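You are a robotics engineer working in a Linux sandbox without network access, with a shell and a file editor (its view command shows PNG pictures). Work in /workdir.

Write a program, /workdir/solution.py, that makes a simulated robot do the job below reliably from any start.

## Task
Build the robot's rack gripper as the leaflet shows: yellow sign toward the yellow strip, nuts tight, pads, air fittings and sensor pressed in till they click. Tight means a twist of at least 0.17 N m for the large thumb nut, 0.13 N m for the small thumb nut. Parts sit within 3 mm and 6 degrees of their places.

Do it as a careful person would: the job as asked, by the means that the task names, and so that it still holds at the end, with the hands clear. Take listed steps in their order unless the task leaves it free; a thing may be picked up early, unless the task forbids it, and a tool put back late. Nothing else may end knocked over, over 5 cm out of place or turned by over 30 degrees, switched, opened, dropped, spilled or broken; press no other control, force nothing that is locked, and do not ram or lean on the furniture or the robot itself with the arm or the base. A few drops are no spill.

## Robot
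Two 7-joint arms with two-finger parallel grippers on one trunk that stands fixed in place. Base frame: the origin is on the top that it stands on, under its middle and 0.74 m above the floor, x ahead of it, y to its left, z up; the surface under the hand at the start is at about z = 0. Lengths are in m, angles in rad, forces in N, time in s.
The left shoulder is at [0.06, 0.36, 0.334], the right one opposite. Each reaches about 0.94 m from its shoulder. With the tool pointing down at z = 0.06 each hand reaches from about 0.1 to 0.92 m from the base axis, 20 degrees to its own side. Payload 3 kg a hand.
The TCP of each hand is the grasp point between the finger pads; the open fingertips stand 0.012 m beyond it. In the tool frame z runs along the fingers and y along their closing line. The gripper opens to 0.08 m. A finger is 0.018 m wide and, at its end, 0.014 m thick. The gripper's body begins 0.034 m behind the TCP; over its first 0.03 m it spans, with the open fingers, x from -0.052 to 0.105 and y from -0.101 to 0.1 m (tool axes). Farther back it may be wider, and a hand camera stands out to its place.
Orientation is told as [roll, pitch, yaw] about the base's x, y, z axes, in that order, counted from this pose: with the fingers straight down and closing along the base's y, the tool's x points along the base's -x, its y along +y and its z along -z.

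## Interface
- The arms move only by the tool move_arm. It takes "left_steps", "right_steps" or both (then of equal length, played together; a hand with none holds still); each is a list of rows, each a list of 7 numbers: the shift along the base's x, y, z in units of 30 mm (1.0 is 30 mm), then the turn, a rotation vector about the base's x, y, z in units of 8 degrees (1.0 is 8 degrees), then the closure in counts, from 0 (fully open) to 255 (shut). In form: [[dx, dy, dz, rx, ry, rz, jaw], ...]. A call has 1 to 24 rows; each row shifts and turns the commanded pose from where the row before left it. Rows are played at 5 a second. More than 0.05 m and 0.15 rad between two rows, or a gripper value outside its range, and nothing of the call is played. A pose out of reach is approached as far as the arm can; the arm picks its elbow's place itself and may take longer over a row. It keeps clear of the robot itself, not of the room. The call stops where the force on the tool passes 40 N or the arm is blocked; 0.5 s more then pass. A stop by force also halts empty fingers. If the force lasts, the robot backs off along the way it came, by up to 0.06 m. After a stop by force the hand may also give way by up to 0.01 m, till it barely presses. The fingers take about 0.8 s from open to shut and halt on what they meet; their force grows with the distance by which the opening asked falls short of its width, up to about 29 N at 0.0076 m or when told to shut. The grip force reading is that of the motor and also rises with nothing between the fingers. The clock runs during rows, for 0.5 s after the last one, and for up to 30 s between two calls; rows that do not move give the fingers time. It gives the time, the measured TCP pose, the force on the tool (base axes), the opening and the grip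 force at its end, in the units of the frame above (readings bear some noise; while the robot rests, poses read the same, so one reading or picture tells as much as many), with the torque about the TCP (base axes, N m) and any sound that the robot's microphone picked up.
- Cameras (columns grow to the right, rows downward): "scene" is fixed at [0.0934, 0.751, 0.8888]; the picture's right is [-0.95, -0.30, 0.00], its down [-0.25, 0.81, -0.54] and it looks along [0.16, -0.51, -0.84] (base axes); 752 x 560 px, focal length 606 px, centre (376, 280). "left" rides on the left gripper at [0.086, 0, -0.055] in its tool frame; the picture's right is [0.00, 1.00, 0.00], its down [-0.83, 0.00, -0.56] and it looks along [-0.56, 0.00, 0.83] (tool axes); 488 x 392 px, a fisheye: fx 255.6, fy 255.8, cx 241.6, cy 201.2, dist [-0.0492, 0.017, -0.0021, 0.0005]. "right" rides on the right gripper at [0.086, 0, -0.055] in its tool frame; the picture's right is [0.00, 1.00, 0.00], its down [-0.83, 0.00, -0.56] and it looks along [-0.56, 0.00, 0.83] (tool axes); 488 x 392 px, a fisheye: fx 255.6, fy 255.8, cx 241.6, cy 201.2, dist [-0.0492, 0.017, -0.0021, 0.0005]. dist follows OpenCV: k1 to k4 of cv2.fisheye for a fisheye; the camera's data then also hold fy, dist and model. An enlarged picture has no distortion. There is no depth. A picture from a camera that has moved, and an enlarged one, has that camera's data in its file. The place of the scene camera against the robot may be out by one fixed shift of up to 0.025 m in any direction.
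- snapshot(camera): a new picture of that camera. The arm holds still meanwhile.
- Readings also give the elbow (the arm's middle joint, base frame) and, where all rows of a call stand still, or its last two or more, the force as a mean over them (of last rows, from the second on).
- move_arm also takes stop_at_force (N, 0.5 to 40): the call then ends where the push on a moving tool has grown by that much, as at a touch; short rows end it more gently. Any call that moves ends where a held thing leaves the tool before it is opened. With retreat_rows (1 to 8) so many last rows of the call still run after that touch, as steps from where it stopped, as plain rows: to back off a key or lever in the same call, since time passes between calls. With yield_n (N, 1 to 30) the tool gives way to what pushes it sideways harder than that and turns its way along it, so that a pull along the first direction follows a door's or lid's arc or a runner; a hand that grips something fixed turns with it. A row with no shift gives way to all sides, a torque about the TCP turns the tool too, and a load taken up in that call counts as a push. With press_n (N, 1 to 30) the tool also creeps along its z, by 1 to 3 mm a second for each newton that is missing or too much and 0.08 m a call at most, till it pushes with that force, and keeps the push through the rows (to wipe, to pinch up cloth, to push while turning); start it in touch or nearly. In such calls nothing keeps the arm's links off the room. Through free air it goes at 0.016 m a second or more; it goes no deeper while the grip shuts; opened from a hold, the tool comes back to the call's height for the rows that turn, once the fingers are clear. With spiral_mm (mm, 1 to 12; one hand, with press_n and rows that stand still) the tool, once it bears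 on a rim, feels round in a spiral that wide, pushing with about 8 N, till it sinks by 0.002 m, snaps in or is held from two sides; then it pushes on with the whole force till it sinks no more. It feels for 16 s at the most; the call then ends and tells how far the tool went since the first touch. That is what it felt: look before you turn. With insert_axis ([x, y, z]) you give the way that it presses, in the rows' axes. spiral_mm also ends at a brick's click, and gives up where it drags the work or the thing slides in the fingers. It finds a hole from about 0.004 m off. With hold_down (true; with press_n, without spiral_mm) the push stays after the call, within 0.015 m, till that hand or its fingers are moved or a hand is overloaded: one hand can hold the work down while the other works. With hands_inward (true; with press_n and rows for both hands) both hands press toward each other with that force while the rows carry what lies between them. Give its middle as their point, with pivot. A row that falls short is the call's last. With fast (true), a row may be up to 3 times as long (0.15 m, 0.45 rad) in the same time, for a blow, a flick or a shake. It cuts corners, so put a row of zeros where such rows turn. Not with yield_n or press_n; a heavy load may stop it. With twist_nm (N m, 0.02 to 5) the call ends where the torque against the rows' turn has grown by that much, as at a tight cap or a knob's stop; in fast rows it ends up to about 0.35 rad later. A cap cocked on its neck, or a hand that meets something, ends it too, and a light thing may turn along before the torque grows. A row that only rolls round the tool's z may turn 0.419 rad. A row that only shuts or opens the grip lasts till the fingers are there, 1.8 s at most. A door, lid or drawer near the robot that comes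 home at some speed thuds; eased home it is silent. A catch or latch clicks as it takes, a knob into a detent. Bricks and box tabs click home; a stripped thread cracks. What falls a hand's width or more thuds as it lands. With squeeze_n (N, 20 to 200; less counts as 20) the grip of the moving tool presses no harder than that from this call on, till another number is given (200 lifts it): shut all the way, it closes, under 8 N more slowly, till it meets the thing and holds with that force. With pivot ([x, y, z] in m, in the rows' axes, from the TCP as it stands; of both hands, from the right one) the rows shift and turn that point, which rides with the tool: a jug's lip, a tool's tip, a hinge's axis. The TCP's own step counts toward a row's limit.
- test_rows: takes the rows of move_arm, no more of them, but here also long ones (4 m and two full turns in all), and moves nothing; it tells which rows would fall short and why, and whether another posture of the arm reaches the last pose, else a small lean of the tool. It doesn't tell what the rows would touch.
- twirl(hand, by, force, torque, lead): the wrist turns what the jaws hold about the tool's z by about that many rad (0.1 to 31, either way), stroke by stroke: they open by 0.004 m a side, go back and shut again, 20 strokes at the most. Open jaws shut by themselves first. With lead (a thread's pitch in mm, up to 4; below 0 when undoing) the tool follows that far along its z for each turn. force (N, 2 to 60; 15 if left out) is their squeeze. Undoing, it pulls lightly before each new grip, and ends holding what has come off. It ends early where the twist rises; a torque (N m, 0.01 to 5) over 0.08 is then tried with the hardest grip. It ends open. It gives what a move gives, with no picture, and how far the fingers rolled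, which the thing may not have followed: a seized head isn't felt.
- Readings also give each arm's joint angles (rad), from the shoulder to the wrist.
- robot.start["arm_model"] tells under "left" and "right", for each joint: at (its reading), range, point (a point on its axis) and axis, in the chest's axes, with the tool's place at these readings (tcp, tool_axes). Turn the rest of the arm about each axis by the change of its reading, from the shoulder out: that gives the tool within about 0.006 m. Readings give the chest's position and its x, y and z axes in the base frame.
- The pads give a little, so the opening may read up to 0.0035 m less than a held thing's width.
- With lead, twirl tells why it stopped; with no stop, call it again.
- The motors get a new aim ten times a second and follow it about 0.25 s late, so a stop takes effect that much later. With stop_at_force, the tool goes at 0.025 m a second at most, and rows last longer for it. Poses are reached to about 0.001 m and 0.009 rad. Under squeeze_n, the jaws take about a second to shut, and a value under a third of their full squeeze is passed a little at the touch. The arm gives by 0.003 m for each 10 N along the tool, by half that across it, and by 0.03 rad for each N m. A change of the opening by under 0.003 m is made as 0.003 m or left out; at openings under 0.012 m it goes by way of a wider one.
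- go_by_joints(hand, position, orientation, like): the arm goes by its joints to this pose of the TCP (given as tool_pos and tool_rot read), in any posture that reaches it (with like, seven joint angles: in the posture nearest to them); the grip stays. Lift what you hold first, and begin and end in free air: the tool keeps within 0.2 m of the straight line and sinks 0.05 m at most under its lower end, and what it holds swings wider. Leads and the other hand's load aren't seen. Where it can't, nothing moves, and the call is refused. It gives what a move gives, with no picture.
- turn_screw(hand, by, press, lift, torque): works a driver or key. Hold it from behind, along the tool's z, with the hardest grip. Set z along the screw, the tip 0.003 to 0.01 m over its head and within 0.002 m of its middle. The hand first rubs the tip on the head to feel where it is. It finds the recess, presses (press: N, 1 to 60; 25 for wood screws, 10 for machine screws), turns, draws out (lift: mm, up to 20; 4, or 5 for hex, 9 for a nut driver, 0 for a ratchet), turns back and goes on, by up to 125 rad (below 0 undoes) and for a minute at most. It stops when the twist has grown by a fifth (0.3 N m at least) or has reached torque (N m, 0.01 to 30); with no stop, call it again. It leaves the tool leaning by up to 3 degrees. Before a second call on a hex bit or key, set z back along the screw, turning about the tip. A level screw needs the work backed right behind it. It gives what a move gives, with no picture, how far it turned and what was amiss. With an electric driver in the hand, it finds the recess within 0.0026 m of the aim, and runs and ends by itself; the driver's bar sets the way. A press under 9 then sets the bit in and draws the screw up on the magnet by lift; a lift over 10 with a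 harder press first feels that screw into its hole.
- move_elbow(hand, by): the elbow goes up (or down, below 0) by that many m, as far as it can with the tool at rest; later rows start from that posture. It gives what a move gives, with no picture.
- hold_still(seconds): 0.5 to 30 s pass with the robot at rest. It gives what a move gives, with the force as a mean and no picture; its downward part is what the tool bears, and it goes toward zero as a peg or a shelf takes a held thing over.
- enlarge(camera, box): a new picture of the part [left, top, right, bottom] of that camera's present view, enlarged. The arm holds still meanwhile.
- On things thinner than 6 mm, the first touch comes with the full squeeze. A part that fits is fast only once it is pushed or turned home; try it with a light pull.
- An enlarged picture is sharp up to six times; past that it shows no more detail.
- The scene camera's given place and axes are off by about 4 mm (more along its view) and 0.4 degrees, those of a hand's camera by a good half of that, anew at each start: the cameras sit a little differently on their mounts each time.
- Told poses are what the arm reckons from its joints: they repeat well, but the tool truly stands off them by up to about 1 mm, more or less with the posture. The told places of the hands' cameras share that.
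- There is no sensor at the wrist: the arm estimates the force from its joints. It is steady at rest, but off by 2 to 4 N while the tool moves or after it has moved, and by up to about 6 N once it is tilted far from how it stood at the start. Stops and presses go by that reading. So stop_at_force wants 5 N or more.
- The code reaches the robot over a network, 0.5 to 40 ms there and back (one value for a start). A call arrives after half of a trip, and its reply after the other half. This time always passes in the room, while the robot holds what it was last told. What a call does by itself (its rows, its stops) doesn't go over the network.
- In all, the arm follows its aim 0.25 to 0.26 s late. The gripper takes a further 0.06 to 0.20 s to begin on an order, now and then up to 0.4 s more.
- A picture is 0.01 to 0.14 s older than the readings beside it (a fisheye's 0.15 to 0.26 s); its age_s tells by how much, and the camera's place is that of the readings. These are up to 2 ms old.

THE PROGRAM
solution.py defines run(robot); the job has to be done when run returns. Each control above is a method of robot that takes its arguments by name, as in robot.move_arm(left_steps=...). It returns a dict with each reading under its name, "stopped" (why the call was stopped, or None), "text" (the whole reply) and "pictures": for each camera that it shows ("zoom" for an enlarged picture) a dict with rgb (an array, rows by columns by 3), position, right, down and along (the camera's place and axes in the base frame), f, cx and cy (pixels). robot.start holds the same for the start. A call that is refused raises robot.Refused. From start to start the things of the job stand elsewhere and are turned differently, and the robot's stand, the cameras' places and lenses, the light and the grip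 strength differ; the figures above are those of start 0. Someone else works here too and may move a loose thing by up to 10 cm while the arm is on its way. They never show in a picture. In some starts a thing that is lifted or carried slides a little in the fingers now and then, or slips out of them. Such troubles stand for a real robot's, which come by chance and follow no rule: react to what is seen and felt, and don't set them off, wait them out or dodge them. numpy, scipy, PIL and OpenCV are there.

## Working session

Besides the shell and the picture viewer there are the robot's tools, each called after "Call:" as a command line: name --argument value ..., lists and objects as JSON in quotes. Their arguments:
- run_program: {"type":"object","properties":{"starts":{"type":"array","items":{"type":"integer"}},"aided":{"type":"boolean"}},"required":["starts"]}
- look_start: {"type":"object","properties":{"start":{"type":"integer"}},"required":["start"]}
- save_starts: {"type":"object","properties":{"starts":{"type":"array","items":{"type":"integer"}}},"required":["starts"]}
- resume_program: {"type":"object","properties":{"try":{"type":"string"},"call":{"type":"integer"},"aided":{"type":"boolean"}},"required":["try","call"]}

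Start 0 reads:
time_s: 0.0
left_tool_pos: [0.6149, 0.234, 0.3206]
left_tool_rot: [0.0, 0.0, 0.0]
left_force: [0.0, 0.0, 0.0]
left_wrist_torque: [0.0, 0.0, 0.0]
left_finger_gap: 0.0801
left_grip_force: 0.1
left_joint angles: [0.145, 0.075, 0.08, 2.005, -0.007, 1.061, 0.229]
left_elbow: [0.1632, 0.338, 0.6431]
right_tool_pos: [0.5646, -0.213, 0.3017]
right_tool_rot: [0.0, 0.0, 0.0]
right_force: [0.0, 0.0, 0.0]
right_wrist_torque: [0.0, 0.0, 0.0]
right_finger_gap: 0.0801
right_grip_force: 0.1
right_joint angles: [0.206, -0.033, 0.077, 2.19, 0.003, 0.984, 0.281]
right_elbow: [0.129, -0.3389, 0.6528]
chest position: [0.0001, 0.0001, 0.3339]
chest axes: [[1.0, 0.0, 0.0], [0.0, 1.0, 0.0], [0.0, 0.0, 1.0]]
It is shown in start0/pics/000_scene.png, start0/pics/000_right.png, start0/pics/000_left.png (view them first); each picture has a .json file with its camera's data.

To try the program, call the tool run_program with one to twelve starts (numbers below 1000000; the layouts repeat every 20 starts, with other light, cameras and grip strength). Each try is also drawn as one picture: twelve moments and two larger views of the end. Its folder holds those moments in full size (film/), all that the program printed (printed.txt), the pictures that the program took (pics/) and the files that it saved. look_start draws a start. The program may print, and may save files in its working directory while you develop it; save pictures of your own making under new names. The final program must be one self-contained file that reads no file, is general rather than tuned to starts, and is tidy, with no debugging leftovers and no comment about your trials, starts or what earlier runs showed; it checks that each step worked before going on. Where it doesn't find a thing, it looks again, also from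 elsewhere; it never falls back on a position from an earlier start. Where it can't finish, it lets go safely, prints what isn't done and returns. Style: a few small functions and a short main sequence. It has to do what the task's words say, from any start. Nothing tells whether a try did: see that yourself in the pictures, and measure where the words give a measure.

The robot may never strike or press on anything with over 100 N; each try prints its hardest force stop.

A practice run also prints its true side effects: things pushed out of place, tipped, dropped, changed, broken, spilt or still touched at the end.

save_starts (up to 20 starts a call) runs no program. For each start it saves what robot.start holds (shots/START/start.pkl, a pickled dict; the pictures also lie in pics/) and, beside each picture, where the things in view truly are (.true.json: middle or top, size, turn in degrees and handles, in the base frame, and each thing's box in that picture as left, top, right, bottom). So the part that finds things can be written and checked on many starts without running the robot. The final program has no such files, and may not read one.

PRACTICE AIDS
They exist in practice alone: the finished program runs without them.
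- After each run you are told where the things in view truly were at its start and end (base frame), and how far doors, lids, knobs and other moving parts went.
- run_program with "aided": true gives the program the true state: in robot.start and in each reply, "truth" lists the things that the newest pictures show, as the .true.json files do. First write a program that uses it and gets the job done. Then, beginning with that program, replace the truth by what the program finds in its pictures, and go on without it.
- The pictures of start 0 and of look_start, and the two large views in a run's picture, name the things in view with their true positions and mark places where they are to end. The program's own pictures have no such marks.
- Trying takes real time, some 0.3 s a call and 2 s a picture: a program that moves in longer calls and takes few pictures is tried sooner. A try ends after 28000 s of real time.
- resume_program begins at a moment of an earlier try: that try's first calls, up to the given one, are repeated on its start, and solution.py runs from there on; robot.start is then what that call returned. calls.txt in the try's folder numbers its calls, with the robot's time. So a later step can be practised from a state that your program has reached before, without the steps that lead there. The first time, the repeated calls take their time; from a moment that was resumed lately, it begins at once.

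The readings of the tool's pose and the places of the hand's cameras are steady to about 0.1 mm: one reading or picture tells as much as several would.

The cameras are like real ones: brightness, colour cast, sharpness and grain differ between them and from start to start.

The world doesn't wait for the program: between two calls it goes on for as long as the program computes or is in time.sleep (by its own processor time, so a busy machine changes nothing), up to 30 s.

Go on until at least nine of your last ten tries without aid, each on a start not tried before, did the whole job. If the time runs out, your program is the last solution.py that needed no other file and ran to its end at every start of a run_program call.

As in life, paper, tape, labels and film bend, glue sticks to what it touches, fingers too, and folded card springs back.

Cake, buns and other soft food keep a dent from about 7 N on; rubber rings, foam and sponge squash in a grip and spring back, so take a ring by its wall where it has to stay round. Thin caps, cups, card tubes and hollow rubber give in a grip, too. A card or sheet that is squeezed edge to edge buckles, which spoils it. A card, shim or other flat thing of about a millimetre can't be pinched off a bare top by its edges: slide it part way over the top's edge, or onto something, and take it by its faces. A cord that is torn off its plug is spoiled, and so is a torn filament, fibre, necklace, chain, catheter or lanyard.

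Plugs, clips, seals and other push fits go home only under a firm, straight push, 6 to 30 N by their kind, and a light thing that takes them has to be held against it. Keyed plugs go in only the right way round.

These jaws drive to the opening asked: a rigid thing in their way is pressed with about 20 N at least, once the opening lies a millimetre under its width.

```bash
cd /workdir; ls -laR . | head -50; cat start0/pics/*.json; nproc; free -g; python3 -V; pip list 2>/dev/null
```

```text
.:
total 16
drwxr-xr-x  4 agent agent 4096 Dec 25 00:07 .
drwxr-xr-x 22 root  root  4096 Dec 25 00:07 ..
drwxr-xr-x  2 agent agent 4096 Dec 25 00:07 pics
drwxr-xr-x  3 agent agent 4096 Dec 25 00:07 start0

./pics:
total 8
drwxr-xr-x 2 agent agent 4096 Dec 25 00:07 .
drwxr-xr-x 4 agent agent 4096 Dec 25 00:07 ..

./start0:
total 12
drwxr-xr-x 3 agent agent 4096 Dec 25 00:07 .
drwxr-xr-x 4 agent agent 4096 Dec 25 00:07 ..
drwxr-xr-x 2 agent agent 4096 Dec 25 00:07 pics

./start0/pics:
total 1188
drwxr-xr-x 2 agent agent   4096 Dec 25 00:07 .
drwxr-xr-x 3 agent agent   4096 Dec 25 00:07 ..
-rw-r--r-- 1 agent agent    272 Jan  1  1970 000_left.json
-rw-r--r-- 1 agent agent 247943 Jan  1  1970 000_left.png
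-rw-r--r-- 1 agent agent    269 Jan  1  1970 000_right.json
-rw-r--r-- 1 agent agent 299173 Jan  1  1970 000_right.png
-rw-r--r-- 1 agent agent    196 Jan  1  1970 000_scene.json
-rw-r--r-- 1 agent agent 642716 Jan  1  1970 000_scene.png
{"position": [0.5296, 0.2333, 0.3758], "right": [-0.0012, 1.0, -0.0002], "down": [0.8272, 0.0011, 0.5619], "along": [0.5619, 0.0004, -0.8272], "f": 255.6, "cx": 241.6, "cy": 201.2, "fy": 255.8, "dist": [-0.0492, 0.017, -0.0021, 0.0005], "model": "fisheye", "age_s": 0.187}{"position": [0.4795, -0.2131, 0.3555], "right": [-0.001, 1.0, -0.0004], "down": [0.827, 0.001, 0.5622], "along": [0.5622, 0.0002, -0.827], "f": 255.6, "cx": 241.6, "cy": 201.2, "fy": 255.8, "dist": [-0.0492, 0.017, -0.0021, 0.0005], "model": "fisheye", "age_s": 0.187}{"position": [0.0934, 0.751, 0.8888], "right": [-0.9538, -0.3003, 0.0], "down": [-0.2536, 0.8054, -0.5357], "along": [0.1609, -0.511, -0.8444], "f": 605.6, "cx": 376.0, "cy": 280.0, "age_s": 0.12}2
               total        used        free      shared  buff/cache   available
Mem:               3           0           3           0           0           3
Swap:              0           0           0
Python 3.13.15
```

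View /workdir/start0/pics/000_scene.png

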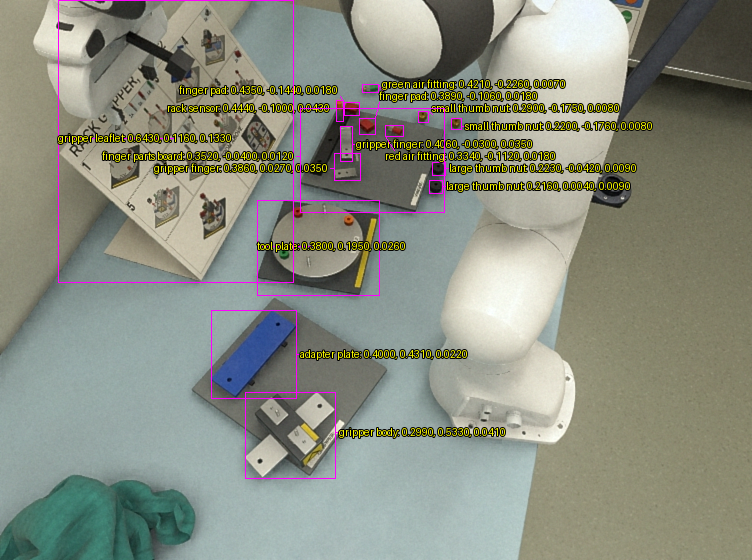

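View /workdir/start0/pics/000_right.png

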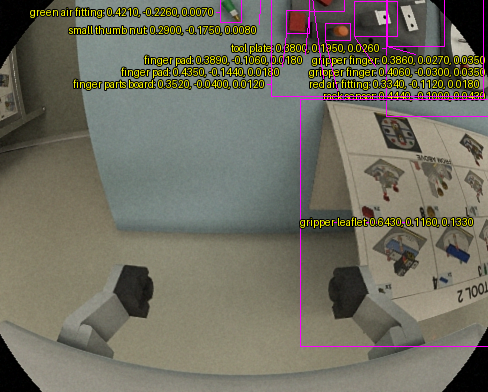

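View /workdir/start0/pics/000_left.png

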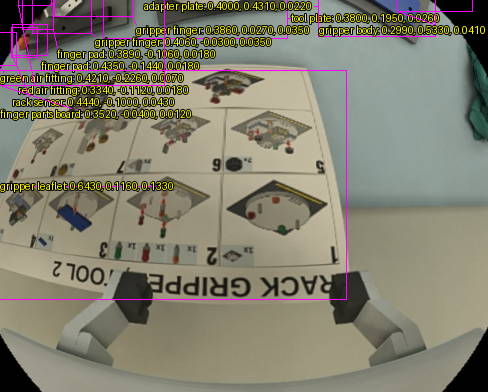

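Call:
save_starts --starts '[0,1,2,3,4,5,6,7,8,9,10,11,12,13,14,15,16,17,18,19]'

```text
shots/0: start.pkl, pics/000_scene.true.json, pics/000_right.true.json, pics/000_left.true.json
shots/1: start.pkl, pics/000_scene.true.json, pics/000_right.true.json, pics/000_left.true.json
shots/2: start.pkl, pics/000_scene.true.json, pics/000_right.true.json, pics/000_left.true.json
shots/3: start.pkl, pics/000_scene.true.json, pics/000_right.true.json, pics/000_left.true.json
shots/4: start.pkl, pics/000_scene.true.json, pics/000_right.true.json, pics/000_left.true.json
shots/5: start.pkl, pics/000_scene.true.json, pics/000_right.true.json, pics/000_left.true.json
shots/6: start.pkl, pics/000_scene.true.json, pics/000_right.true.json, pics/000_left.true.json
shots/7: start.pkl, pics/000_scene.true.json, pics/000_right.true.json, pics/000_left.true.json
shots/8: start.pkl, pics/000_scene.true.json, pics/000_right.true.json, pics/000_left.true.json
shots/9: start.pkl, pics/000_scene.true.json, pics/000_right.true.json, pics/000_left.true.json
shots/10: start.pkl, pics/000_scene.true.json, pics/000_right.true.json, pics/000_left.true.json
shots/11: start.pkl, pics/000_scene.true.json, pics/000_right.true.json, pics/000_left.true.json
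shots/12: start.pkl, pics/000_scene.true.json, pics/000_right.true.json, pics/000_left.true.json
shots/13: start.pkl, pics/000_scene.true.json, pics/000_right.true.json, pics/000_left.true.json
shots/14: start.pkl, pics/000_scene.true.json, pics/000_right.true.json, pics/000_left.true.json
shots/15: start.pkl, pics/000_scene.true.json, pics/000_right.true.json, pics/000_left.true.json
shots/16: start.pkl, pics/000_scene.true.json, pics/000_right.true.json, pics/000_left.true.json
shots/17: start.pkl, pics/000_scene.true.json, pics/000_right.true.json, pics/000_left.true.json
shots/18: start.pkl, pics/000_scene.true.json, pics/000_right.true.json, pics/000_left.true.json
shots/19: start.pkl, pics/000_scene.true.json, pics/000_right.true.json, pics/000_left.true.json
```

Call:
look_start --start 1

```text
time_s: 0.0
left_tool_pos: [0.4909, 0.1799, 0.3243]
left_tool_rot: [0.0, 0.0, 0.0]
left_force: [0.0, 0.0, 0.0]
left_wrist_torque: [0.0, 0.0, 0.0]
left_finger_gap: 0.08
left_grip_force: 0.1
left_joint angles: [0.225, -0.234, 0.164, 2.347, 0.044, 1.026, 0.363]
left_elbow: [0.063, 0.346, 0.6601]
right_tool_pos: [0.6039, -0.3416, 0.3]
right_tool_rot: [0.0, 0.0, 0.002]
right_force: [0.0, 0.0, 0.0]
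right_wrist_torque: [0.0, 0.0, 0.0]
right_finger_gap: 0.08
right_grip_force: 0.0
right_joint angles: [0.037, 0.023, -0.003, 2.128, 0.0, 0.991, 0.031]
right_elbow: [0.1502, -0.3571, 0.6479]
chest position: [0.0, -0.0001, 0.3341]
chest axes: [[1.0, 0.0004, 0.0], [-0.0004, 1.0, 0.0], [0.0, 0.0, 1.0]]
pictures: runs/002_start1/pics/000_scene.png, runs/002_start1/pics/000_right.png, runs/002_start1/pics/000_left.png
```

```bash
cd /workdir; ls -R shots/0; cat shots/0/pics/000_scene.true.json; python3 -c "
import pickle
d=pickle.load(open('shots/0/start.pkl','rb'))
for k,v in d.items():
    if k=='pictures':
        for c,p in v.items(): print(c,{a:(b if a!='rgb' else b.shape) for a,b in p.items()})
    else: print(k,repr(v))
"; python3 -c "import cv2,scipy,numpy,PIL;print(cv2.__version__,scipy.__version__,numpy.__version__,PIL.__version__)"; python3 -c "import matplotlib"; python3 -c "import sklearn"; python3 -c "import torch"; which gcc g++ cc
```

```text
shots/0:
pics
start.pkl

shots/0/pics:
000_left.json
000_left.png
000_left.true.json
000_right.json
000_right.png
000_right.true.json
000_scene.json
000_scene.png
000_scene.true.json
{"time_s": 0.0, "things": [{"name": "tool plate", "centre": [0.38, 0.195, 0.026], "size": [0.176, 0.182, 0.051], "yaw": -83.0, "tilt": 0, "foot_top_z": [0.0, 0.051], "box": [257, 200, 379, 295]}, {"name": "adapter plate", "centre": [0.4, 0.431, 0.022], "size": [0.146, 0.05, 0.008], "yaw": -107.0, "tilt": 0, "foot_top_z": [0.018, 0.026], "box": [211, 310, 296, 398]}, {"name": "gripper body", "centre": [0.299, 0.533, 0.041], "size": [0.14, 0.1, 0.059], "yaw": -117.0, "tilt": 0, "foot_top_z": [0.011, 0.07], "box": [245, 392, 335, 478]}, {"name": "gripper finger", "centre": [0.386, 0.027, 0.035], "size": [0.02, 0.046, 0.047], "yaw": 116.0, "tilt":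 0, "foot_top_z": [0.011, 0.058], "box": [334, 153, 360, 180]}, {"name": "gripper finger", "centre": [0.406, -0.03, 0.035], "size": [0.02, 0.046, 0.047], "yaw": -159.0, "tilt": 0, "foot_top_z": [0.011, 0.058], "box": [340, 126, 352, 161]}, {"name": "large thumb nut", "centre": [0.223, -0.042, 0.009], "size": [0.024, 0.024, 0.018], "yaw": 169.0, "tilt": 0, "foot_top_z": [0.0, 0.018], "box": [432, 162, 445, 175]}, {"name": "small thumb nut", "centre": [0.29, -0.175, 0.008], "size": [0.019, 0.019, 0.016], "yaw": 178.0, "tilt": 0, "foot_top_z": [0.0, 0.016], "box": [418, 111, 428, 122]}, {"name": "finger pad", "centre": [0.389, -0.106, 0.018], "size": [0.027, 0.013, 0.02], "yaw": -30.0, "tilt": 90, "foot_top_z": [0.011, 0.024], "box": [359, 118, 375, 134]}, {"name": "large thumb nut", "centre": [0.216, 0.004, 0.009], "size": [0.024, 0.024, 0.018], "yaw": 10.0, "tilt": 0, "foot_top_z": [0.0, 0.018], "box": [429, 180, 442, 193]}, {"name": "small thumb nut", "centre": [0.22, -0.176, 0.008], "size": [0.019, 0.019, 0.016], "yaw": -134.0, "tilt": 0, "foot_top_z": [0.0, 0.016], "box": [451, 118, 461, 129]}, {"name": "finger pad", "centre": [0.435, -0.144, 0.018], "size": [0.027, 0.013, 0.02], "yaw": 179.0, "tilt": 90, "foot_top_z": [0.011, 0.024], "box": [344, 102, 359, 115]}, {"name": "green air fitting", "centre": [0.421, -0.226, 0.007], "size": [0.014, 0.014, 0.035], "yaw": 132.0, "tilt": 91, "foot_top_z": [-0.001, 0.015], "box": [362, 84, 378, 92]}, {"name": "red air fitting", "centre": [0.334, -0.112, 0.018], "size": [0.014, 0.014, 0.035], "yaw": 168.0, "tilt": 91, "foot_top_z": [0.011, 0.025], "box": [385, 125, 403, 136]}, {"name": "rack sensor", "centre": [0.444, -0.1, 0.043], "size": [0.013, 0.013, 0.055], "yaw": -90.0, "tilt": 0, "foot_top_z": [0.015, 0.07], "box": [336, 100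, 343, 121]}, {"name": "gripper leaflet", "centre": [0.643, 0.116, 0.133], "size": [0.42, 0.193, 0.265], "yaw": -91.0, "tilt": 0, "foot_top_z": [0.0, 0.265], "box": [58, 0, 293, 282]}, {"name": "finger parts board", "centre": [0.352, -0.04, 0.012], "size": [0.22, 0.23, 0.024], "yaw": -90.0, "tilt": 0, "foot_top_z": [0.0, 0.024], "box": [300, 108, 444, 212]}]}stopped None
text 'time_s: 0.0\nleft_tool_pos: [0.6149, 0.234, 0.3206]\nleft_tool_rot: [0.0, 0.0, 0.0]\nleft_force: [0.0, 0.0, 0.0]\nleft_wrist_torque: [0.0, 0.0, 0.0]\nleft_finger_gap: 0.0801\nleft_grip_force: 0.1\nleft_joint angles: [0.145, 0.075, 0.08, 2.005, -0.007, 1.061, 0.229]\nleft_elbow: [0.1632, 0.338, 0.6431]\nright_tool_pos: [0.5646, -0.213, 0.3017]\nright_tool_rot: [0.0, 0.0, 0.0]\nright_force: [0.0, 0.0, 0.0]\nright_wrist_torque: [0.0, 0.0, 0.0]\nright_finger_gap: 0.0801\nright_grip_force: 0.1\nright_joint angles: [0.206, -0.033, 0.077, 2.19, 0.003, 0.984, 0.281]\nright_elbow: [0.129, -0.3389, 0.6528]\nchest position: [0.0001, 0.0001, 0.3339]\nchest axes: [[1.0, 0.0, 0.0], [0.0, 1.0, 0.0], [0.0, 0.0, 1.0]]'
time_s 0.0
left_tool_pos [0.6149, 0.234, 0.3206]
left_tool_rot [0.0, 0.0, 0.0]
left_force [0.0, 0.0, 0.0]
left_wrist_torque [0.0, 0.0, 0.0]
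left_finger_gap 0.0801
left_grip_force 0.1
left_joint angles [0.145, 0.075, 0.08, 2.005, -0.007, 1.061, 0.229]
left_elbow [0.1632, 0.338, 0.6431]
right_tool_pos [0.5646, -0.213, 0.3017]
right_tool_rot [0.0, 0.0, 0.0]
right_force [0.0, 0.0, 0.0]
right_wrist_torque [0.0, 0.0, 0.0]
right_finger_gap 0.0801
right_grip_force 0.1
right_joint angles [0.206, -0.033, 0.077, 2.19, 0.003, 0.984, 0.281]
right_elbow [0.129, -0.3389, 0.6528]
chest position [0.0001, 0.0001, 0.3339]
chest axes [[1.0, 0.0, 0.0], [0.0, 1.0, 0.0], [0.0, 0.0, 1.0]]
scene {'position': array([0.0934, 0.751 , 0.8888]), 'right': array([-0.9538, -0.3003,  0.    ]), 'down': array([-0.2536,  0.8054, -0.5357]), 'along': array([ 0.1609, -0.511 , -0.8444]), 'f': 605.6, 'cx': 376.0, 'cy': 280.0, 'age_s': 0.12, 'rgb': (560, 752, 3)}
right {'position': array([ 0.4795, -0.2131,  0.3555]), 'right': array([-1.e-03,  1.e+00, -4.e-04]), 'down': array([0.827 , 0.001 , 0.5622]), 'along': array([ 5.622e-01,  2.000e-04, -8.270e-01]), 'f': 255.6, 'cx': 241.6, 'cy': 201.2, 'fy': 255.8, 'dist': array([-0.0492,  0.017 , -0.0021,  0.0005]), 'model': 'fisheye', 'age_s': 0.187, 'rgb': (392, 488, 3)}
left {'position': array([0.5296, 0.2333, 0.3758]), 'right': array([-1.2e-03,  1.0e+00, -2.0e-04]), 'down': array([0.8272, 0.0011, 0.5619]), 'along': array([ 5.619e-01,  4.000e-04, -8.272e-01]), 'f': 255.6, 'cx': 241.6, 'cy': 201.2, 'fy': 255.8, 'dist': array([-0.0492,  0.017 , -0.0021,  0.0005]), 'model': 'fisheye', 'age_s': 0.187, 'rgb': (392, 488, 3)}
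arm_model {'left': {'at': [0.14416, 0.07435, 0.08116, 2.00608, -0.00716, 1.06186, 0.22916], 'range': [[-2.86234, 2.86234], [-1.72788, 1.72788], [-2.86234, 2.86234], [0.10472, 3.03687], [-2.86234, 2.86234], [-0.57596, 3.12414], [-3.64774, 2.07694]], 'point': [[0.06, 0.36, 0.0], [0.06, 0.36, 0.0], [0.0832, 0.3566, 0.3152], [0.1634, 0.3382, 0.3091], [0.5293, 0.2538, 0.1939], [0.5293, 0.2538, 0.1939], [0.6149, 0.2339, 0.0868]], 'axis': [[0.0, 0.0, -1.0], [0.1436, 0.9896, 0.0], [-0.0735, 0.0107, -0.9972], [0.2232, 0.9748, -0.006], [-0.8504, 0.1977, 0.4875], [0.2265, 0.974, 0.0002], [0.0003, -0.0003, 1.0]], 'slides': [False, False, False, False, False, False, False], 'tcp': [0.6149, 0.2339, -0.0132], 'tool_axes': [[-1.0, -0.0006, 0.0003], [-0.0006, 1.0, 0.0003], [-0.0003, 0.0003, -1.0]]}, 'right': {'at': [0.20665, -0.03299, 0.07645, 2.19039, 0.00349, 0.98419, 0.281], 'range': [[-2.86234, 2.86234], [-1.72788, 1.72788], [-2.86234, 2.86234], [0.10472, 3.03687], [-2.86234, 2.86234], [-0.57596, 3.12414], [-3.64774, 2.07694]], 'point': [[0.06, -0.36, 0.0], [0.06, -0.36, 0.0], [0.0498, -0.3621, 0.3159], [0.129, -0.3391, 0.3186], [0.48, -0.2374, 0.1747], [0.48, -0.2374, 0.1747], [0.5645, -0.2129, 0.0677]], 'axis': [[0.0, 0.0, 1.0], [-0.2053, 0.9787, 0.0], [-0.0323, -0.0068, 0.9995], [-0.2794, 0.9602, -0.0025], [0.8, 0.2313, -0.5536], [-0.2775, 0.9607, 0.0004], [-0.0002, 0.0003, -1.0]], 'slides': [False, False, False, False, False, False, False], 'tcp': [0.5645, -0.2129, -0.0323], 'tool_axes': [[-1.0, -0.0002, 0.0002], [-0.0002, 1.0, 0.0003], [-0.0002, 0.0003, -1.0]]}}
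4.12.0 1.16.1 2.3.5 12.3.0Traceback (most recent call last):
  File "<string>", line 1, in <module>
    import matplotlib
ModuleNotFoundError: No module named 'matplotlib'
Traceback (most recent call last):
  File "<string>", line 1, in <module>
    import sklearn
ModuleNotFoundError: No module named 'sklearn'
Traceback (most recent call last):
  File "<string>", line 1, in <module>
    import torch
ModuleNotFoundError: No module named 'torch'
which: no gcc in (/usr/local/sbin:/usr/local/bin:/usr/sbin:/usr/bin:/sbin:/bin)
which: no g++ in (/usr/local/sbin:/usr/local/bin:/usr/sbin:/usr/bin:/sbin:/bin)
which: no cc in (/usr/local/sbin:/usr/local/bin:/usr/sbin:/usr/bin:/sbin:/bin)
```

View /workdir/runs/002_start1/pics/000_scene.png

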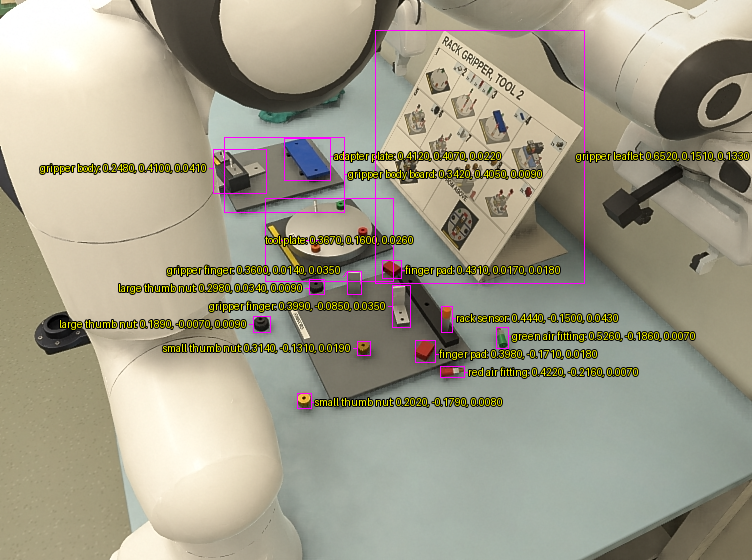

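```bash
cd /workdir; mkdir -p dev; cat > dev/m.py <<'E'
import pickle,cv2,numpy as np,json
for g in range(0,20,4):
    ims=[]
    for s in range(g,g+4):
        d=pickle.load(open(f'shots/{s}/start.pkl','rb'))
        im=d['pictures']['scene']['rgb'][:,:,::-1].copy()
        cv2.putText(im,str(s),(10,30),0,1,(0,0,255),2)
        ims.append(im)
    cv2.imwrite(f'dev/mont{g}.png',np.vstack([np.hstack(ims[:2]),np.hstack(ims[2:])]))
for s in range(20):
    d=pickle.load(open(f'shots/{s}/start.pkl','rb'))
    print(s,d['pictures']['scene']['position'],d['pictures']['scene']['f'],d['left_tool_pos'],d['right_tool_pos'],d['pictures']['left']['f'])
    T={}
    for c in ['scene','left','right']:
        for t in json.load(open(f'shots/{s}/pics/000_{c}.true.json'))['things']:
            T[(t['name'],tuple(t['centre']))]=t
    for k in sorted(T): 
        t=T[k]; print('   ',t['name'],t['centre'],t['yaw'],t['tilt'],t['size'] if s<2 else '')
E
python3 dev/m.py
```

```text
0 [0.0934 0.751  0.8888] 605.6 [0.6149, 0.234, 0.3206] [0.5646, -0.213, 0.3017] 255.6
    adapter plate [0.4, 0.431, 0.022] -107.0 0 [0.146, 0.05, 0.008]
    finger pad [0.389, -0.106, 0.018] -30.0 90 [0.027, 0.013, 0.02]
    finger pad [0.435, -0.144, 0.018] 179.0 90 [0.027, 0.013, 0.02]
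    finger parts board [0.352, -0.04, 0.012] -90.0 0 [0.22, 0.23, 0.024]
    green air fitting [0.421, -0.226, 0.007] 132.0 91 [0.014, 0.014, 0.035]
    gripper body [0.299, 0.533, 0.041] -117.0 0 [0.14, 0.1, 0.059]
    gripper finger [0.386, 0.027, 0.035] 116.0 0 [0.02, 0.046, 0.047]
    gripper finger [0.406, -0.03, 0.035] -159.0 0 [0.02, 0.046, 0.047]
    gripper leaflet [0.643, 0.116, 0.133] -91.0 0 [0.42, 0.193, 0.265]
    large thumb nut [0.216, 0.004, 0.009] 10.0 0 [0.024, 0.024, 0.018]
    large thumb nut [0.223, -0.042, 0.009] 169.0 0 [0.024, 0.024, 0.018]
    rack sensor [0.444, -0.1, 0.043] -90.0 0 [0.013, 0.013, 0.055]
    red air fitting [0.334, -0.112, 0.018] 168.0 91 [0.014, 0.014, 0.035]
    small thumb nut [0.22, -0.176, 0.008] -134.0 0 [0.019, 0.019, 0.016]
    small thumb nut [0.29, -0.175, 0.008] 178.0 0 [0.019, 0.019, 0.016]
    tool plate [0.38, 0.195, 0.026] -83.0 0 [0.176, 0.182, 0.051]
1 [ 0.0795 -0.688   0.7433] 624.8 [0.4909, 0.1799, 0.3243] [0.6039, -0.3416, 0.3] 255.6
    adapter plate [0.412, 0.407, 0.022] -88.0 0 [0.146, 0.05, 0.008]
    finger pad [0.398, -0.171, 0.018] -146.0 90 [0.027, 0.013, 0.02]
    finger pad [0.431, 0.017, 0.018] 112.0 90 [0.027, 0.013, 0.02]
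    green air fitting [0.526, -0.186, 0.007] -21.0 92 [0.014, 0.014, 0.035]
    gripper body [0.248, 0.41, 0.041] -171.0 0 [0.14, 0.1, 0.059]
    gripper body board [0.342, 0.405, 0.009] -88.0 0 [0.2, 0.23, 0.018]
    gripper finger [0.36, 0.014, 0.035] 154.0 0 [0.02, 0.046, 0.047]
    gripper finger [0.399, -0.085, 0.035] -14.0 0 [0.02, 0.046, 0.047]
    gripper leaflet [0.652, 0.151, 0.133] -89.0 0 [0.42, 0.193, 0.265]
    large thumb nut [0.189, -0.007, 0.009] -84.0 180 [0.024, 0.024, 0.018]
    large thumb nut [0.298, 0.034, 0.009] 159.0 0 [0.024, 0.024, 0.018]
    rack sensor [0.444, -0.15, 0.043] -90.0 0 [0.013, 0.013, 0.055]
    red air fitting [0.422, -0.216, 0.007] -106.0 91 [0.014, 0.014, 0.035]
    small thumb nut [0.202, -0.179, 0.008] -140.0 0 [0.019, 0.019, 0.016]
    small thumb nut [0.314, -0.131, 0.019] -115.0 0 [0.019, 0.019, 0.016]
    tool plate [0.367, 0.16, 0.026] -86.0 0 [0.176, 0.182, 0.051]
2 [0.1292 0.9371 0.651 ] 612.3 [0.6245, 0.235, 0.299] [0.5306, -0.2344, 0.3008] 255.6
    adapter plate [0.435, 0.474, 0.022] -77.0 0 
    finger pad [0.406, -0.098, 0.018] 32.0 90 
    finger pad [0.443, -0.16, 0.013] 33.0 111 
    finger parts board [0.352, -0.04, 0.012] -90.0 0 
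    green air fitting [0.363, 0.014, 0.018] -170.0 91 
    gripper body [0.312, 0.503, 0.041] -159.0 0 
    gripper finger [0.397, -0.038, 0.035] -171.0 0 
    gripper finger [0.512, 0.036, 0.01] -148.0 90 
    gripper leaflet [0.644, 0.239, 0.133] -89.0 0 
    large thumb nut [0.185, 0.047, 0.009] -75.0 0 
    large thumb nut [0.32, -0.051, 0.02] 167.0 0 
    rack sensor [0.444, -0.1, 0.043] -90.0 0 
    red air fitting [0.373, -0.206, 0.007] -89.0 92 
    small thumb nut [0.196, -0.066, 0.008] 66.0 0 
    small thumb nut [0.264, -0.196, 0.009] 43.0 90 
    tool plate [0.307, 0.194, 0.026] -83.0 0 
3 [0.0807 0.9602 0.7082] 628.4 [0.5411, 0.1556, 0.3341] [0.5714, -0.2206, 0.3182] 255.6
    adapter plate [0.395, 0.385, 0.022] -93.0 0 
    finger pad [0.311, -0.049, 0.018] 18.0 90 
    finger pad [0.392, -0.214, 0.01] 16.0 180 
    finger parts board [0.311, -0.085, 0.012] -89.0 0 
    green air fitting [0.294, -0.127, 0.018] 139.0 91 
    gripper body [0.272, 0.484, 0.041] 139.0 0 
    gripper finger [0.287, 0.052, 0.022] -81.0 56 
    gripper finger [0.395, 0.013, 0.035] 89.0 0 
    gripper leaflet [0.577, 0.117, 0.133] -94.0 0 
    large thumb nut [0.229, 0.006, 0.02] -31.0 0 
    rack sensor [0.404, -0.144, 0.043] -89.0 0 
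    red air fitting [0.36, -0.062, 0.018] -64.0 91 
    small thumb nut [0.216, -0.183, 0.019] -176.0 0 
    tool plate [0.322, 0.153, 0.026] -90.0 0 
4 [-0.1315 -0.1256  1.3683] 769.3 [0.6089, 0.2004, 0.2851] [0.563, -0.2445, 0.2739] 255.6
    adapter plate [0.418, 0.465, 0.022] -96.0 0 
    finger pad [0.373, -0.026, 0.018] 17.0 90 
    finger pad [0.455, 0.086, 0.01] -170.0 180 
    finger parts board [0.352, -0.04, 0.012] -90.0 0 
    green air fitting [0.402, -0.217, 0.007] 80.0 92 
    gripper body [0.267, 0.535, 0.041] 107.0 0 
    gripper finger [0.366, 0.055, 0.035] -93.0 0 
    gripper finger [0.395, -0.106, 0.035] 94.0 0 
    gripper leaflet [0.63, 0.122, 0.133] -80.0 0 
    large thumb nut [0.199, 0.159, 0.009] 36.0 0 
    large thumb nut [0.299, -0.003, 0.02] 93.0 0 
    rack sensor [0.444, -0.1, 0.043] -90.0 0 
    red air fitting [0.421, -0.002, 0.018] 105.0 91 
    small thumb nut [0.213, -0.093, 0.008] 22.0 0 
    small thumb nut [0.249, -0.192, 0.008] -22.0 180 
    tool plate [0.33, 0.191, 0.026] 90.0 0 
5 [0.0891 0.022  1.0619] 580.0 [0.6276, 0.2409, 0.2457] [0.5548, -0.232, 0.3301] 255.6
    adapter plate [0.417, 0.425, 0.022] -96.0 0 
    finger pad [0.369, 0.088, 0.01] -171.0 180 
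    finger pad [0.387, -0.035, 0.018] -25.0 90 
    green air fitting [0.397, -0.075, 0.018] -122.0 91 
    gripper body [0.288, 0.428, 0.041] -173.0 0 
    gripper body board [0.348, 0.433, 0.009] -96.0 0 
    gripper finger [0.36, 0.015, 0.035] -19.0 0 
    gripper finger [0.397, -0.179, 0.024] 8.0 0 
    gripper leaflet [0.634, 0.14, 0.133] -79.0 0 
    large thumb nut [0.195, -0.038, 0.009] 166.0 0 
    large thumb nut [0.205, 0.005, 0.009] -179.0 0 
    rack sensor [0.444, -0.1, 0.043] -90.0 0 
    red air fitting [0.413, 0.015, 0.018] 134.0 91 
    small thumb nut [0.178, -0.098, 0.008] 92.0 0 
    small thumb nut [0.324, -0.16, 0.009] -131.0 60 
    tool plate [0.348, 0.204, 0.026] -81.0 0 
6 [0.1203 0.8968 0.764 ] 548.4 [0.5468, 0.1848, 0.3251] [0.5565, -0.2208, 0.3369] 255.6
    adapter plate [0.408, 0.431, 0.022] -91.0 0 
    finger pad [0.389, 0.086, 0.012] 58.0 90 
    finger pad [0.49, -0.049, 0.01] 75.0 180 
    finger parts board [0.352, -0.04, 0.012] -90.0 0 
    green air fitting [0.359, -0.086, 0.018] -176.0 91 
    gripper body [0.257, 0.501, 0.041] 159.0 0 
    gripper finger [0.385, -0.018, 0.035] 12.0 0 
    gripper finger [0.449, -0.137, 0.035] -95.0 0 
    gripper leaflet [0.665, 0.2, 0.133] -94.0 0 
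    large thumb nut [0.21, 0.045, 0.011] 84.0 90 
    large thumb nut [0.214, 0.143, 0.009] -87.0 0 
    rack sensor [0.444, -0.1, 0.043] -90.0 0 
    red air fitting [0.418, -0.012, 0.018] 74.0 91 
    small thumb nut [0.215, -0.135, 0.008] -114.0 0 
    small thumb nut [0.259, -0.113, 0.019] -18.0 0 
    tool plate [0.332, 0.2, 0.026] -90.0 0 
7 [-0.0094  0.8082  0.7604] 627.4 [0.6078, 0.2732, 0.2983] [0.5765, -0.2891, 0.3436] 255.6
    adapter plate [0.427, 0.428, 0.022] -96.0 0 
    finger pad [0.366, -0.137, 0.018] -46.0 90 
    finger pad [0.404, -0.097, 0.018] -1.0 90 
    green air fitting [0.378, 0.024, 0.018] 97.0 91 
    gripper body [0.284, 0.462, 0.041] -96.0 0 
    gripper body board [0.357, 0.435, 0.009] -96.0 0 
    gripper finger [0.408, -0.026, 0.035] -44.0 0 
    gripper finger [0.409, -0.188, 0.01] 77.0 90 
    gripper leaflet [0.652, 0.218, 0.133] -83.0 0 
    large thumb nut [0.244, -0.024, 0.02] 123.0 0 
    rack sensor [0.444, -0.1, 0.043] -90.0 0 
    red air fitting [0.44, 0.093, 0.007] -106.0 91 
    small thumb nut [0.269, -0.073, 0.019] 71.0 0 
    tool plate [0.384, 0.204, 0.026] -84.0 0 
8 [-0.1149 -0.1532  1.059 ] 607.6 [0.4845, 0.0169, 0.3327] [0.4561, -0.414, 0.3138] 255.6
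    adapter plate [0.372, 0.33, 0.022] -90.0 0 
    finger pad [0.345, -0.018, 0.007] -3.0 90 
    finger pad [0.391, -0.021, 0.014] -150.0 115 
    finger parts board [0.302, -0.14, 0.012] -90.0 0 
    green air fitting [0.43, -0.177, 0.007] 106.0 91 
    gripper body [0.231, 0.365, 0.041] -84.0 0 
    gripper finger [0.301, -0.164, 0.035] -149.0 0 
    gripper finger [0.354, -0.17, 0.035] 148.0 0 
    gripper leaflet [0.583, 0.098, 0.133] -98.0 0 
    large thumb nut [0.15, 0.002, 0.009] -26.0 0 
    large thumb nut [0.274, -0.048, 0.02] 43.0 0 
    rack sensor [0.394, -0.2, 0.043] -90.0 0 
    red air fitting [0.344, -0.241, 0.018] -163.0 91 
    small thumb nut [0.129, -0.187, 0.008] -69.0 0 
    small thumb nut [0.237, -0.276, 0.009] 0.0 90 
    tool plate [0.331, 0.11, 0.026] -82.0 0 
9 [0.0821 0.8102 0.7806] 595.3 [0.5448, 0.2244, 0.321] [0.5081, -0.2419, 0.2582] 255.6
    adapter plate [0.425, 0.474, 0.022] -82.0 0 
    finger pad [0.397, -0.119, 0.018] -4.0 90 
    finger pad [0.411, -0.092, 0.018] 174.0 90 
    finger parts board [0.365, -0.037, 0.012] -90.0 0 
    green air fitting [0.37, -0.066, 0.018] -69.0 91 
    gripper body [0.291, 0.471, 0.041] 14.0 0 
    gripper finger [0.377, 0.067, 0.035] -131.0 0 
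    gripper finger [0.402, 0.011, 0.035] 117.0 0 
    gripper leaflet [0.646, 0.184, 0.133] -87.0 0 
    large thumb nut [0.186, 0.121, 0.009] 76.0 0 
    large thumb nut [0.254, -0.014, 0.02] -25.0 0 
    rack sensor [0.457, -0.097, 0.043] -90.0 0 
    red air fitting [0.481, -0.157, 0.007] -169.0 91 
    small thumb nut [0.197, -0.119, 0.008] -121.0 0 
    small thumb nut [0.265, -0.106, 0.019] 47.0 0 
    tool plate [0.345, 0.198, 0.026] -92.0 0 
10 [0.071  0.906  0.6741] 642.6 [0.5233, 0.335, 0.3502] [0.557, -0.2277, 0.2464] 255.6
    adapter plate [0.416, 0.44, 0.022] -88.0 0 
    finger pad [0.377, -0.132, 0.018] -38.0 90 
    finger pad [0.407, 0.092, 0.01] -131.0 180 
    finger parts board [0.352, -0.04, 0.012] -90.0 0 
    green air fitting [0.482, 0.007, 0.007] 4.0 92 
    gripper body [0.283, 0.492, 0.041] -18.0 0 
    gripper finger [0.355, -0.02, 0.035] -90.0 0 
    gripper finger [0.355, 0.035, 0.035] -90.0 0 
    gripper leaflet [0.656, 0.261, 0.133] -85.0 0 
    large thumb nut [0.214, -0.037, 0.009] 129.0 0 
    large thumb nut [0.292, 0.066, 0.02] -23.0 0 
    rack sensor [0.444, -0.1, 0.043] -90.0 0 
    red air fitting [0.477, 0.042, 0.011] -44.0 106 
    small thumb nut [0.218, -0.182, 0.009] 76.0 90 
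    small thumb nut [0.316, -0.122, 0.019] 38.0 0 
    tool plate [0.281, 0.195, 0.026] 90.0 0 
11 [0.1415 0.7495 0.6485] 562.1 [0.5818, 0.0688, 0.3043] [0.4115, -0.3579, 0.2816] 255.6
    adapter plate [0.41, 0.342, 0.022] -103.0 0 
    finger pad [0.389, -0.21, 0.018] -18.0 90 
    finger pad [0.418, -0.113, 0.018] 85.0 90 
    finger parts board [0.352, -0.14, 0.012] -90.0 0 
    green air fitting [0.485, -0.078, 0.007] -17.0 92 
    gripper body [0.257, 0.367, 0.041] 153.0 0 
    gripper finger [0.355, -0.12, 0.035] -90.0 0 
    gripper finger [0.355, -0.065, 0.035] -90.0 0 
    gripper leaflet [0.643, 0.066, 0.133] -90.0 0 
    large thumb nut [0.196, 0.011, 0.009] -141.0 0 
    large thumb nut [0.297, -0.013, 0.011] -39.0 90 
    rack sensor [0.444, -0.2, 0.043] -90.0 0 
    red air fitting [0.421, -0.276, 0.007] -27.0 91 
    small thumb nut [0.252, -0.168, 0.019] -177.0 0 
    small thumb nut [0.301, -0.279, 0.008] -126.0 0 
    tool plate [0.415, 0.091, 0.026] 81.0 0 
12 [-0.0316  0.0842  1.0569] 620.0 [0.6273, 0.3025, 0.2485] [0.5961, -0.2276, 0.3349] 255.6
    adapter plate [0.414, 0.426, 0.022] -95.0 0 
    finger pad [0.354, -0.143, 0.018] 0.0 90 
    finger pad [0.442, -0.165, 0.012] -128.0 79 
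    green air fitting [0.344, -0.017, 0.018] -70.0 91 
    gripper body [0.256, 0.465, 0.041] 122.0 0 
    gripper body board [0.344, 0.432, 0.009] -95.0 0 
    gripper finger [0.357, -0.068, 0.035] -27.0 0 
    gripper finger [0.394, 0.038, 0.035] -153.0 0 
    gripper leaflet [0.641, 0.103, 0.133] -89.0 0 
    large thumb nut [0.208, 0.023, 0.009] 175.0 0 
    large thumb nut [0.221, 0.067, 0.009] -127.0 0 
    rack sensor [0.444, -0.1, 0.043] -90.0 0 
    red air fitting [0.414, -0.036, 0.018] 60.0 91 
    small thumb nut [0.223, -0.141, 0.008] -158.0 0 
    small thumb nut [0.243, -0.094, 0.019] 162.0 0 
    tool plate [0.369, 0.202, 0.026] -3.0 0 
13 [ 0.0161 -0.0605  1.0374] 553.5 [0.6028, 0.2311, 0.2753] [0.5129, -0.2768, 0.3139] 255.6
    adapter plate [0.448, 0.464, 0.022] -86.0 0 
    finger pad [0.329, -0.126, 0.018] 14.0 90 
    finger pad [0.414, 0.059, 0.018] -41.0 90 
    finger parts board [0.352, -0.04, 0.012] -90.0 0 
    green air fitting [0.476, -0.153, 0.007] -60.0 91 
    gripper body [0.299, 0.469, 0.041] -71.0 0 
    gripper finger [0.407, -0.137, 0.035] -90.0 0 
    gripper finger [0.411, -0.006, 0.035] 152.0 0 
    gripper leaflet [0.634, 0.269, 0.133] -85.0 0 
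    large thumb nut [0.244, 0.005, 0.02] -30.0 0 
    large thumb nut [0.261, 0.05, 0.02] -172.0 0 
    rack sensor [0.444, -0.1, 0.043] -90.0 0 
    red air fitting [0.326, -0.189, 0.007] -74.0 91 
    small thumb nut [0.212, -0.091, 0.008] -48.0 0 
    small thumb nut [0.251, -0.108, 0.019] 87.0 0 
    tool plate [0.359, 0.209, 0.026] -85.0 0 
14 [-0.0936  0.0171  0.8649] 356.2 [0.6437, 0.006, 0.256] [0.6944, -0.3599, 0.256] 255.6
    adapter plate [0.366, 0.307, 0.022] -83.0 0 
    finger pad [0.356, -0.271, 0.018] 79.0 90 
    finger pad [0.427, -0.302, 0.011] -97.0 52 
    green air fitting [0.35, -0.206, 0.018] -151.0 92 
    gripper body [0.212, 0.312, 0.041] 42.0 0 
    gripper finger [0.305, -0.17, 0.035] -90.0 0 
    gripper finger [0.331, -0.127, 0.035] 117.0 0 
    gripper leaflet [0.614, -0.07, 0.133] -91.0 0 
    large thumb nut [0.14, -0.015, 0.009] -13.0 0 
    large thumb nut [0.277, -0.134, 0.02] 81.0 0 
    rack sensor [0.394, -0.25, 0.043] -90.0 0 
    red air fitting [0.331, -0.064, 0.007] 111.0 91 
    small thumb nut [0.165, -0.276, 0.009] 93.0 90 
    small thumb nut [0.264, -0.258, 0.019] 89.0 0 
    tool plate [0.319, 0.054, 0.026] -5.0 0 
15 [-0.0776 -0.0352  1.0546] 598.8 [0.5575, 0.0526, 0.3404] [0.4792, -0.3729, 0.3302] 255.6
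    adapter plate [0.435, 0.358, 0.022] -80.0 0 
    finger pad [0.342, -0.26, 0.013] -137.0 72 
    finger pad [0.41, -0.116, 0.018] 69.0 90 
    finger parts board [0.352, -0.14, 0.012] -90.0 0 
    green air fitting [0.474, -0.259, 0.007] -129.0 91 
    gripper body [0.265, 0.415, 0.041] 63.0 0 
    gripper finger [0.353, -0.113, 0.035] 52.0 0 
    gripper finger [0.458, -0.025, 0.035] 139.0 0 
    gripper leaflet [0.661, 0.061, 0.133] -96.0 0 
    large thumb nut [0.197, -0.045, 0.009] 157.0 0 
    large thumb nut [0.221, -0.134, 0.009] 111.0 0 
    rack sensor [0.444, -0.2, 0.043] -90.0 0 
    red air fitting [0.394, -0.265, 0.01] -123.0 63 
    small thumb nut [0.183, -0.25, 0.008] -152.0 0 
    small thumb nut [0.214, -0.19, 0.008] -33.0 0 
    tool plate [0.302, 0.099, 0.026] 169.0 0 
16 [-0.098  -0.2848  0.8557] 671.4 [0.4445, 0.2959, 0.3133] [0.6816, -0.1479, 0.3414] 255.6
    adapter plate [0.42, 0.435, 0.022] -93.0 0 
    finger pad [0.33, -0.125, 0.018] -90.0 90 
    finger pad [0.396, -0.067, 0.018] -26.0 90 
    green air fitting [0.405, 0.004, 0.018] -166.0 91 
    gripper body [0.262, 0.499, 0.041] 144.0 0 
    gripper body board [0.351, 0.438, 0.009] -93.0 0 
    gripper finger [0.355, 0.035, 0.035] -90.0 0 
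    gripper finger [0.42, 0.073, 0.035] 178.0 0 
    gripper leaflet [0.673, 0.197, 0.133] -89.0 0 
    large thumb nut [0.188, 0.092, 0.009] -171.0 0 
    large thumb nut [0.256, 0.027, 0.02] 154.0 0 
    rack sensor [0.444, -0.1, 0.043] -90.0 0 
    red air fitting [0.486, -0.03, 0.007] -20.0 91 
    small thumb nut [0.242, -0.08, 0.019] 65.0 0 
    small thumb nut [0.294, -0.207, 0.009] 142.0 60 
    tool plate [0.323, 0.209, 0.026] -94.0 0 
17 [-0.1068 -0.2723  0.8262] 631.5 [0.5418, 0.298, 0.2824] [0.6677, -0.1346, 0.3336] 255.6
    adapter plate [0.42, 0.436, 0.022] -91.0 0 
    finger pad [0.344, -0.067, 0.021] -3.0 0 
    finger pad [0.359, -0.161, 0.01] -22.0 180 
    green air fitting [0.418, -0.211, 0.007] -90.0 92 
    gripper body [0.255, 0.43, 0.041] 71.0 0 
    gripper body board [0.35, 0.437, 0.009] -91.0 0 
    gripper finger [0.368, 0.103, 0.032] 14.0 55 
    gripper finger [0.385, -0.022, 0.035] 74.0 0 
    gripper leaflet [0.648, 0.251, 0.133] -96.0 0 
    large thumb nut [0.214, 0.027, 0.011] 69.0 90 
    large thumb nut [0.287, 0.094, 0.011] 172.0 90 
    rack sensor [0.434, -0.099, 0.043] -93.0 0 
    red air fitting [0.504, 0.023, 0.007] 175.0 92 
    small thumb nut [0.252, -0.152, 0.008] -29.0 0 
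    small thumb nut [0.302, -0.067, 0.019] 86.0 0 
    tool plate [0.35, 0.209, 0.026] -89.0 0 
18 [-0.0201  0.0512  1.0229] 757.5 [0.6769, 0.1257, 0.3146] [0.4599, -0.3303, 0.2478] 255.6
    adapter plate [0.377, 0.38, 0.022] -86.0 0 
    finger pad [0.302, -0.069, 0.018] -94.0 90 
    finger pad [0.413, -0.21, 0.013] -39.0 109 
    finger parts board [0.302, -0.09, 0.012] -90.0 0 
    green air fitting [0.346, -0.103, 0.018] 0.0 91 
    gripper body [0.209, 0.395, 0.041] -129.0 0 
    gripper finger [0.301, -0.251, 0.01] -129.0 90 
    gripper finger [0.34, 0.011, 0.035] 60.0 0 
    gripper leaflet [0.604, 0.183, 0.133] -83.0 0 
    large thumb nut [0.152, 0.027, 0.009] -145.0 0 
    large thumb nut [0.155, 0.076, 0.009] -15.0 0 
    rack sensor [0.394, -0.15, 0.043] -90.0 0 
    red air fitting [0.368, -0.182, 0.018] 74.0 91 
    small thumb nut [0.229, -0.222, 0.008] 21.0 0 
    small thumb nut [0.257, -0.164, 0.019] 130.0 0 
    tool plate [0.286, 0.154, 0.026] -86.0 0 
19 [ 0.0645 -0.6049  0.6878] 664.6 [0.5507, 0.1013, 0.2597] [0.5066, -0.2735, 0.246] 255.6
    adapter plate [0.415, 0.36, 0.022] -83.0 0 
    finger pad [0.383, -0.23, 0.018] -149.0 90 
    finger pad [0.4, -0.174, 0.018] -178.0 90 
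    finger parts board [0.352, -0.14, 0.012] -90.0 0 
    green air fitting [0.391, -0.079, 0.018] -13.0 91 
    gripper body [0.24, 0.33, 0.041] -119.0 0 
    gripper finger [0.333, -0.177, 0.035] 39.0 0 
    gripper finger [0.39, -0.04, 0.035] -109.0 0 
    gripper leaflet [0.633, 0.153, 0.133] -86.0 0 
    large thumb nut [0.207, 0.054, 0.009] 17.0 0 
    large thumb nut [0.299, -0.087, 0.02] 92.0 0 
    rack sensor [0.444, -0.2, 0.043] -90.0 0 
    red air fitting [0.455, -0.019, 0.007] 83.0 92 
    small thumb nut [0.188, -0.208, 0.008] -110.0 0 
    small thumb nut [0.211, -0.186, 0.009] 92.0 90 
    tool plate [0.363, 0.103, 0.026] -96.0 0 
```

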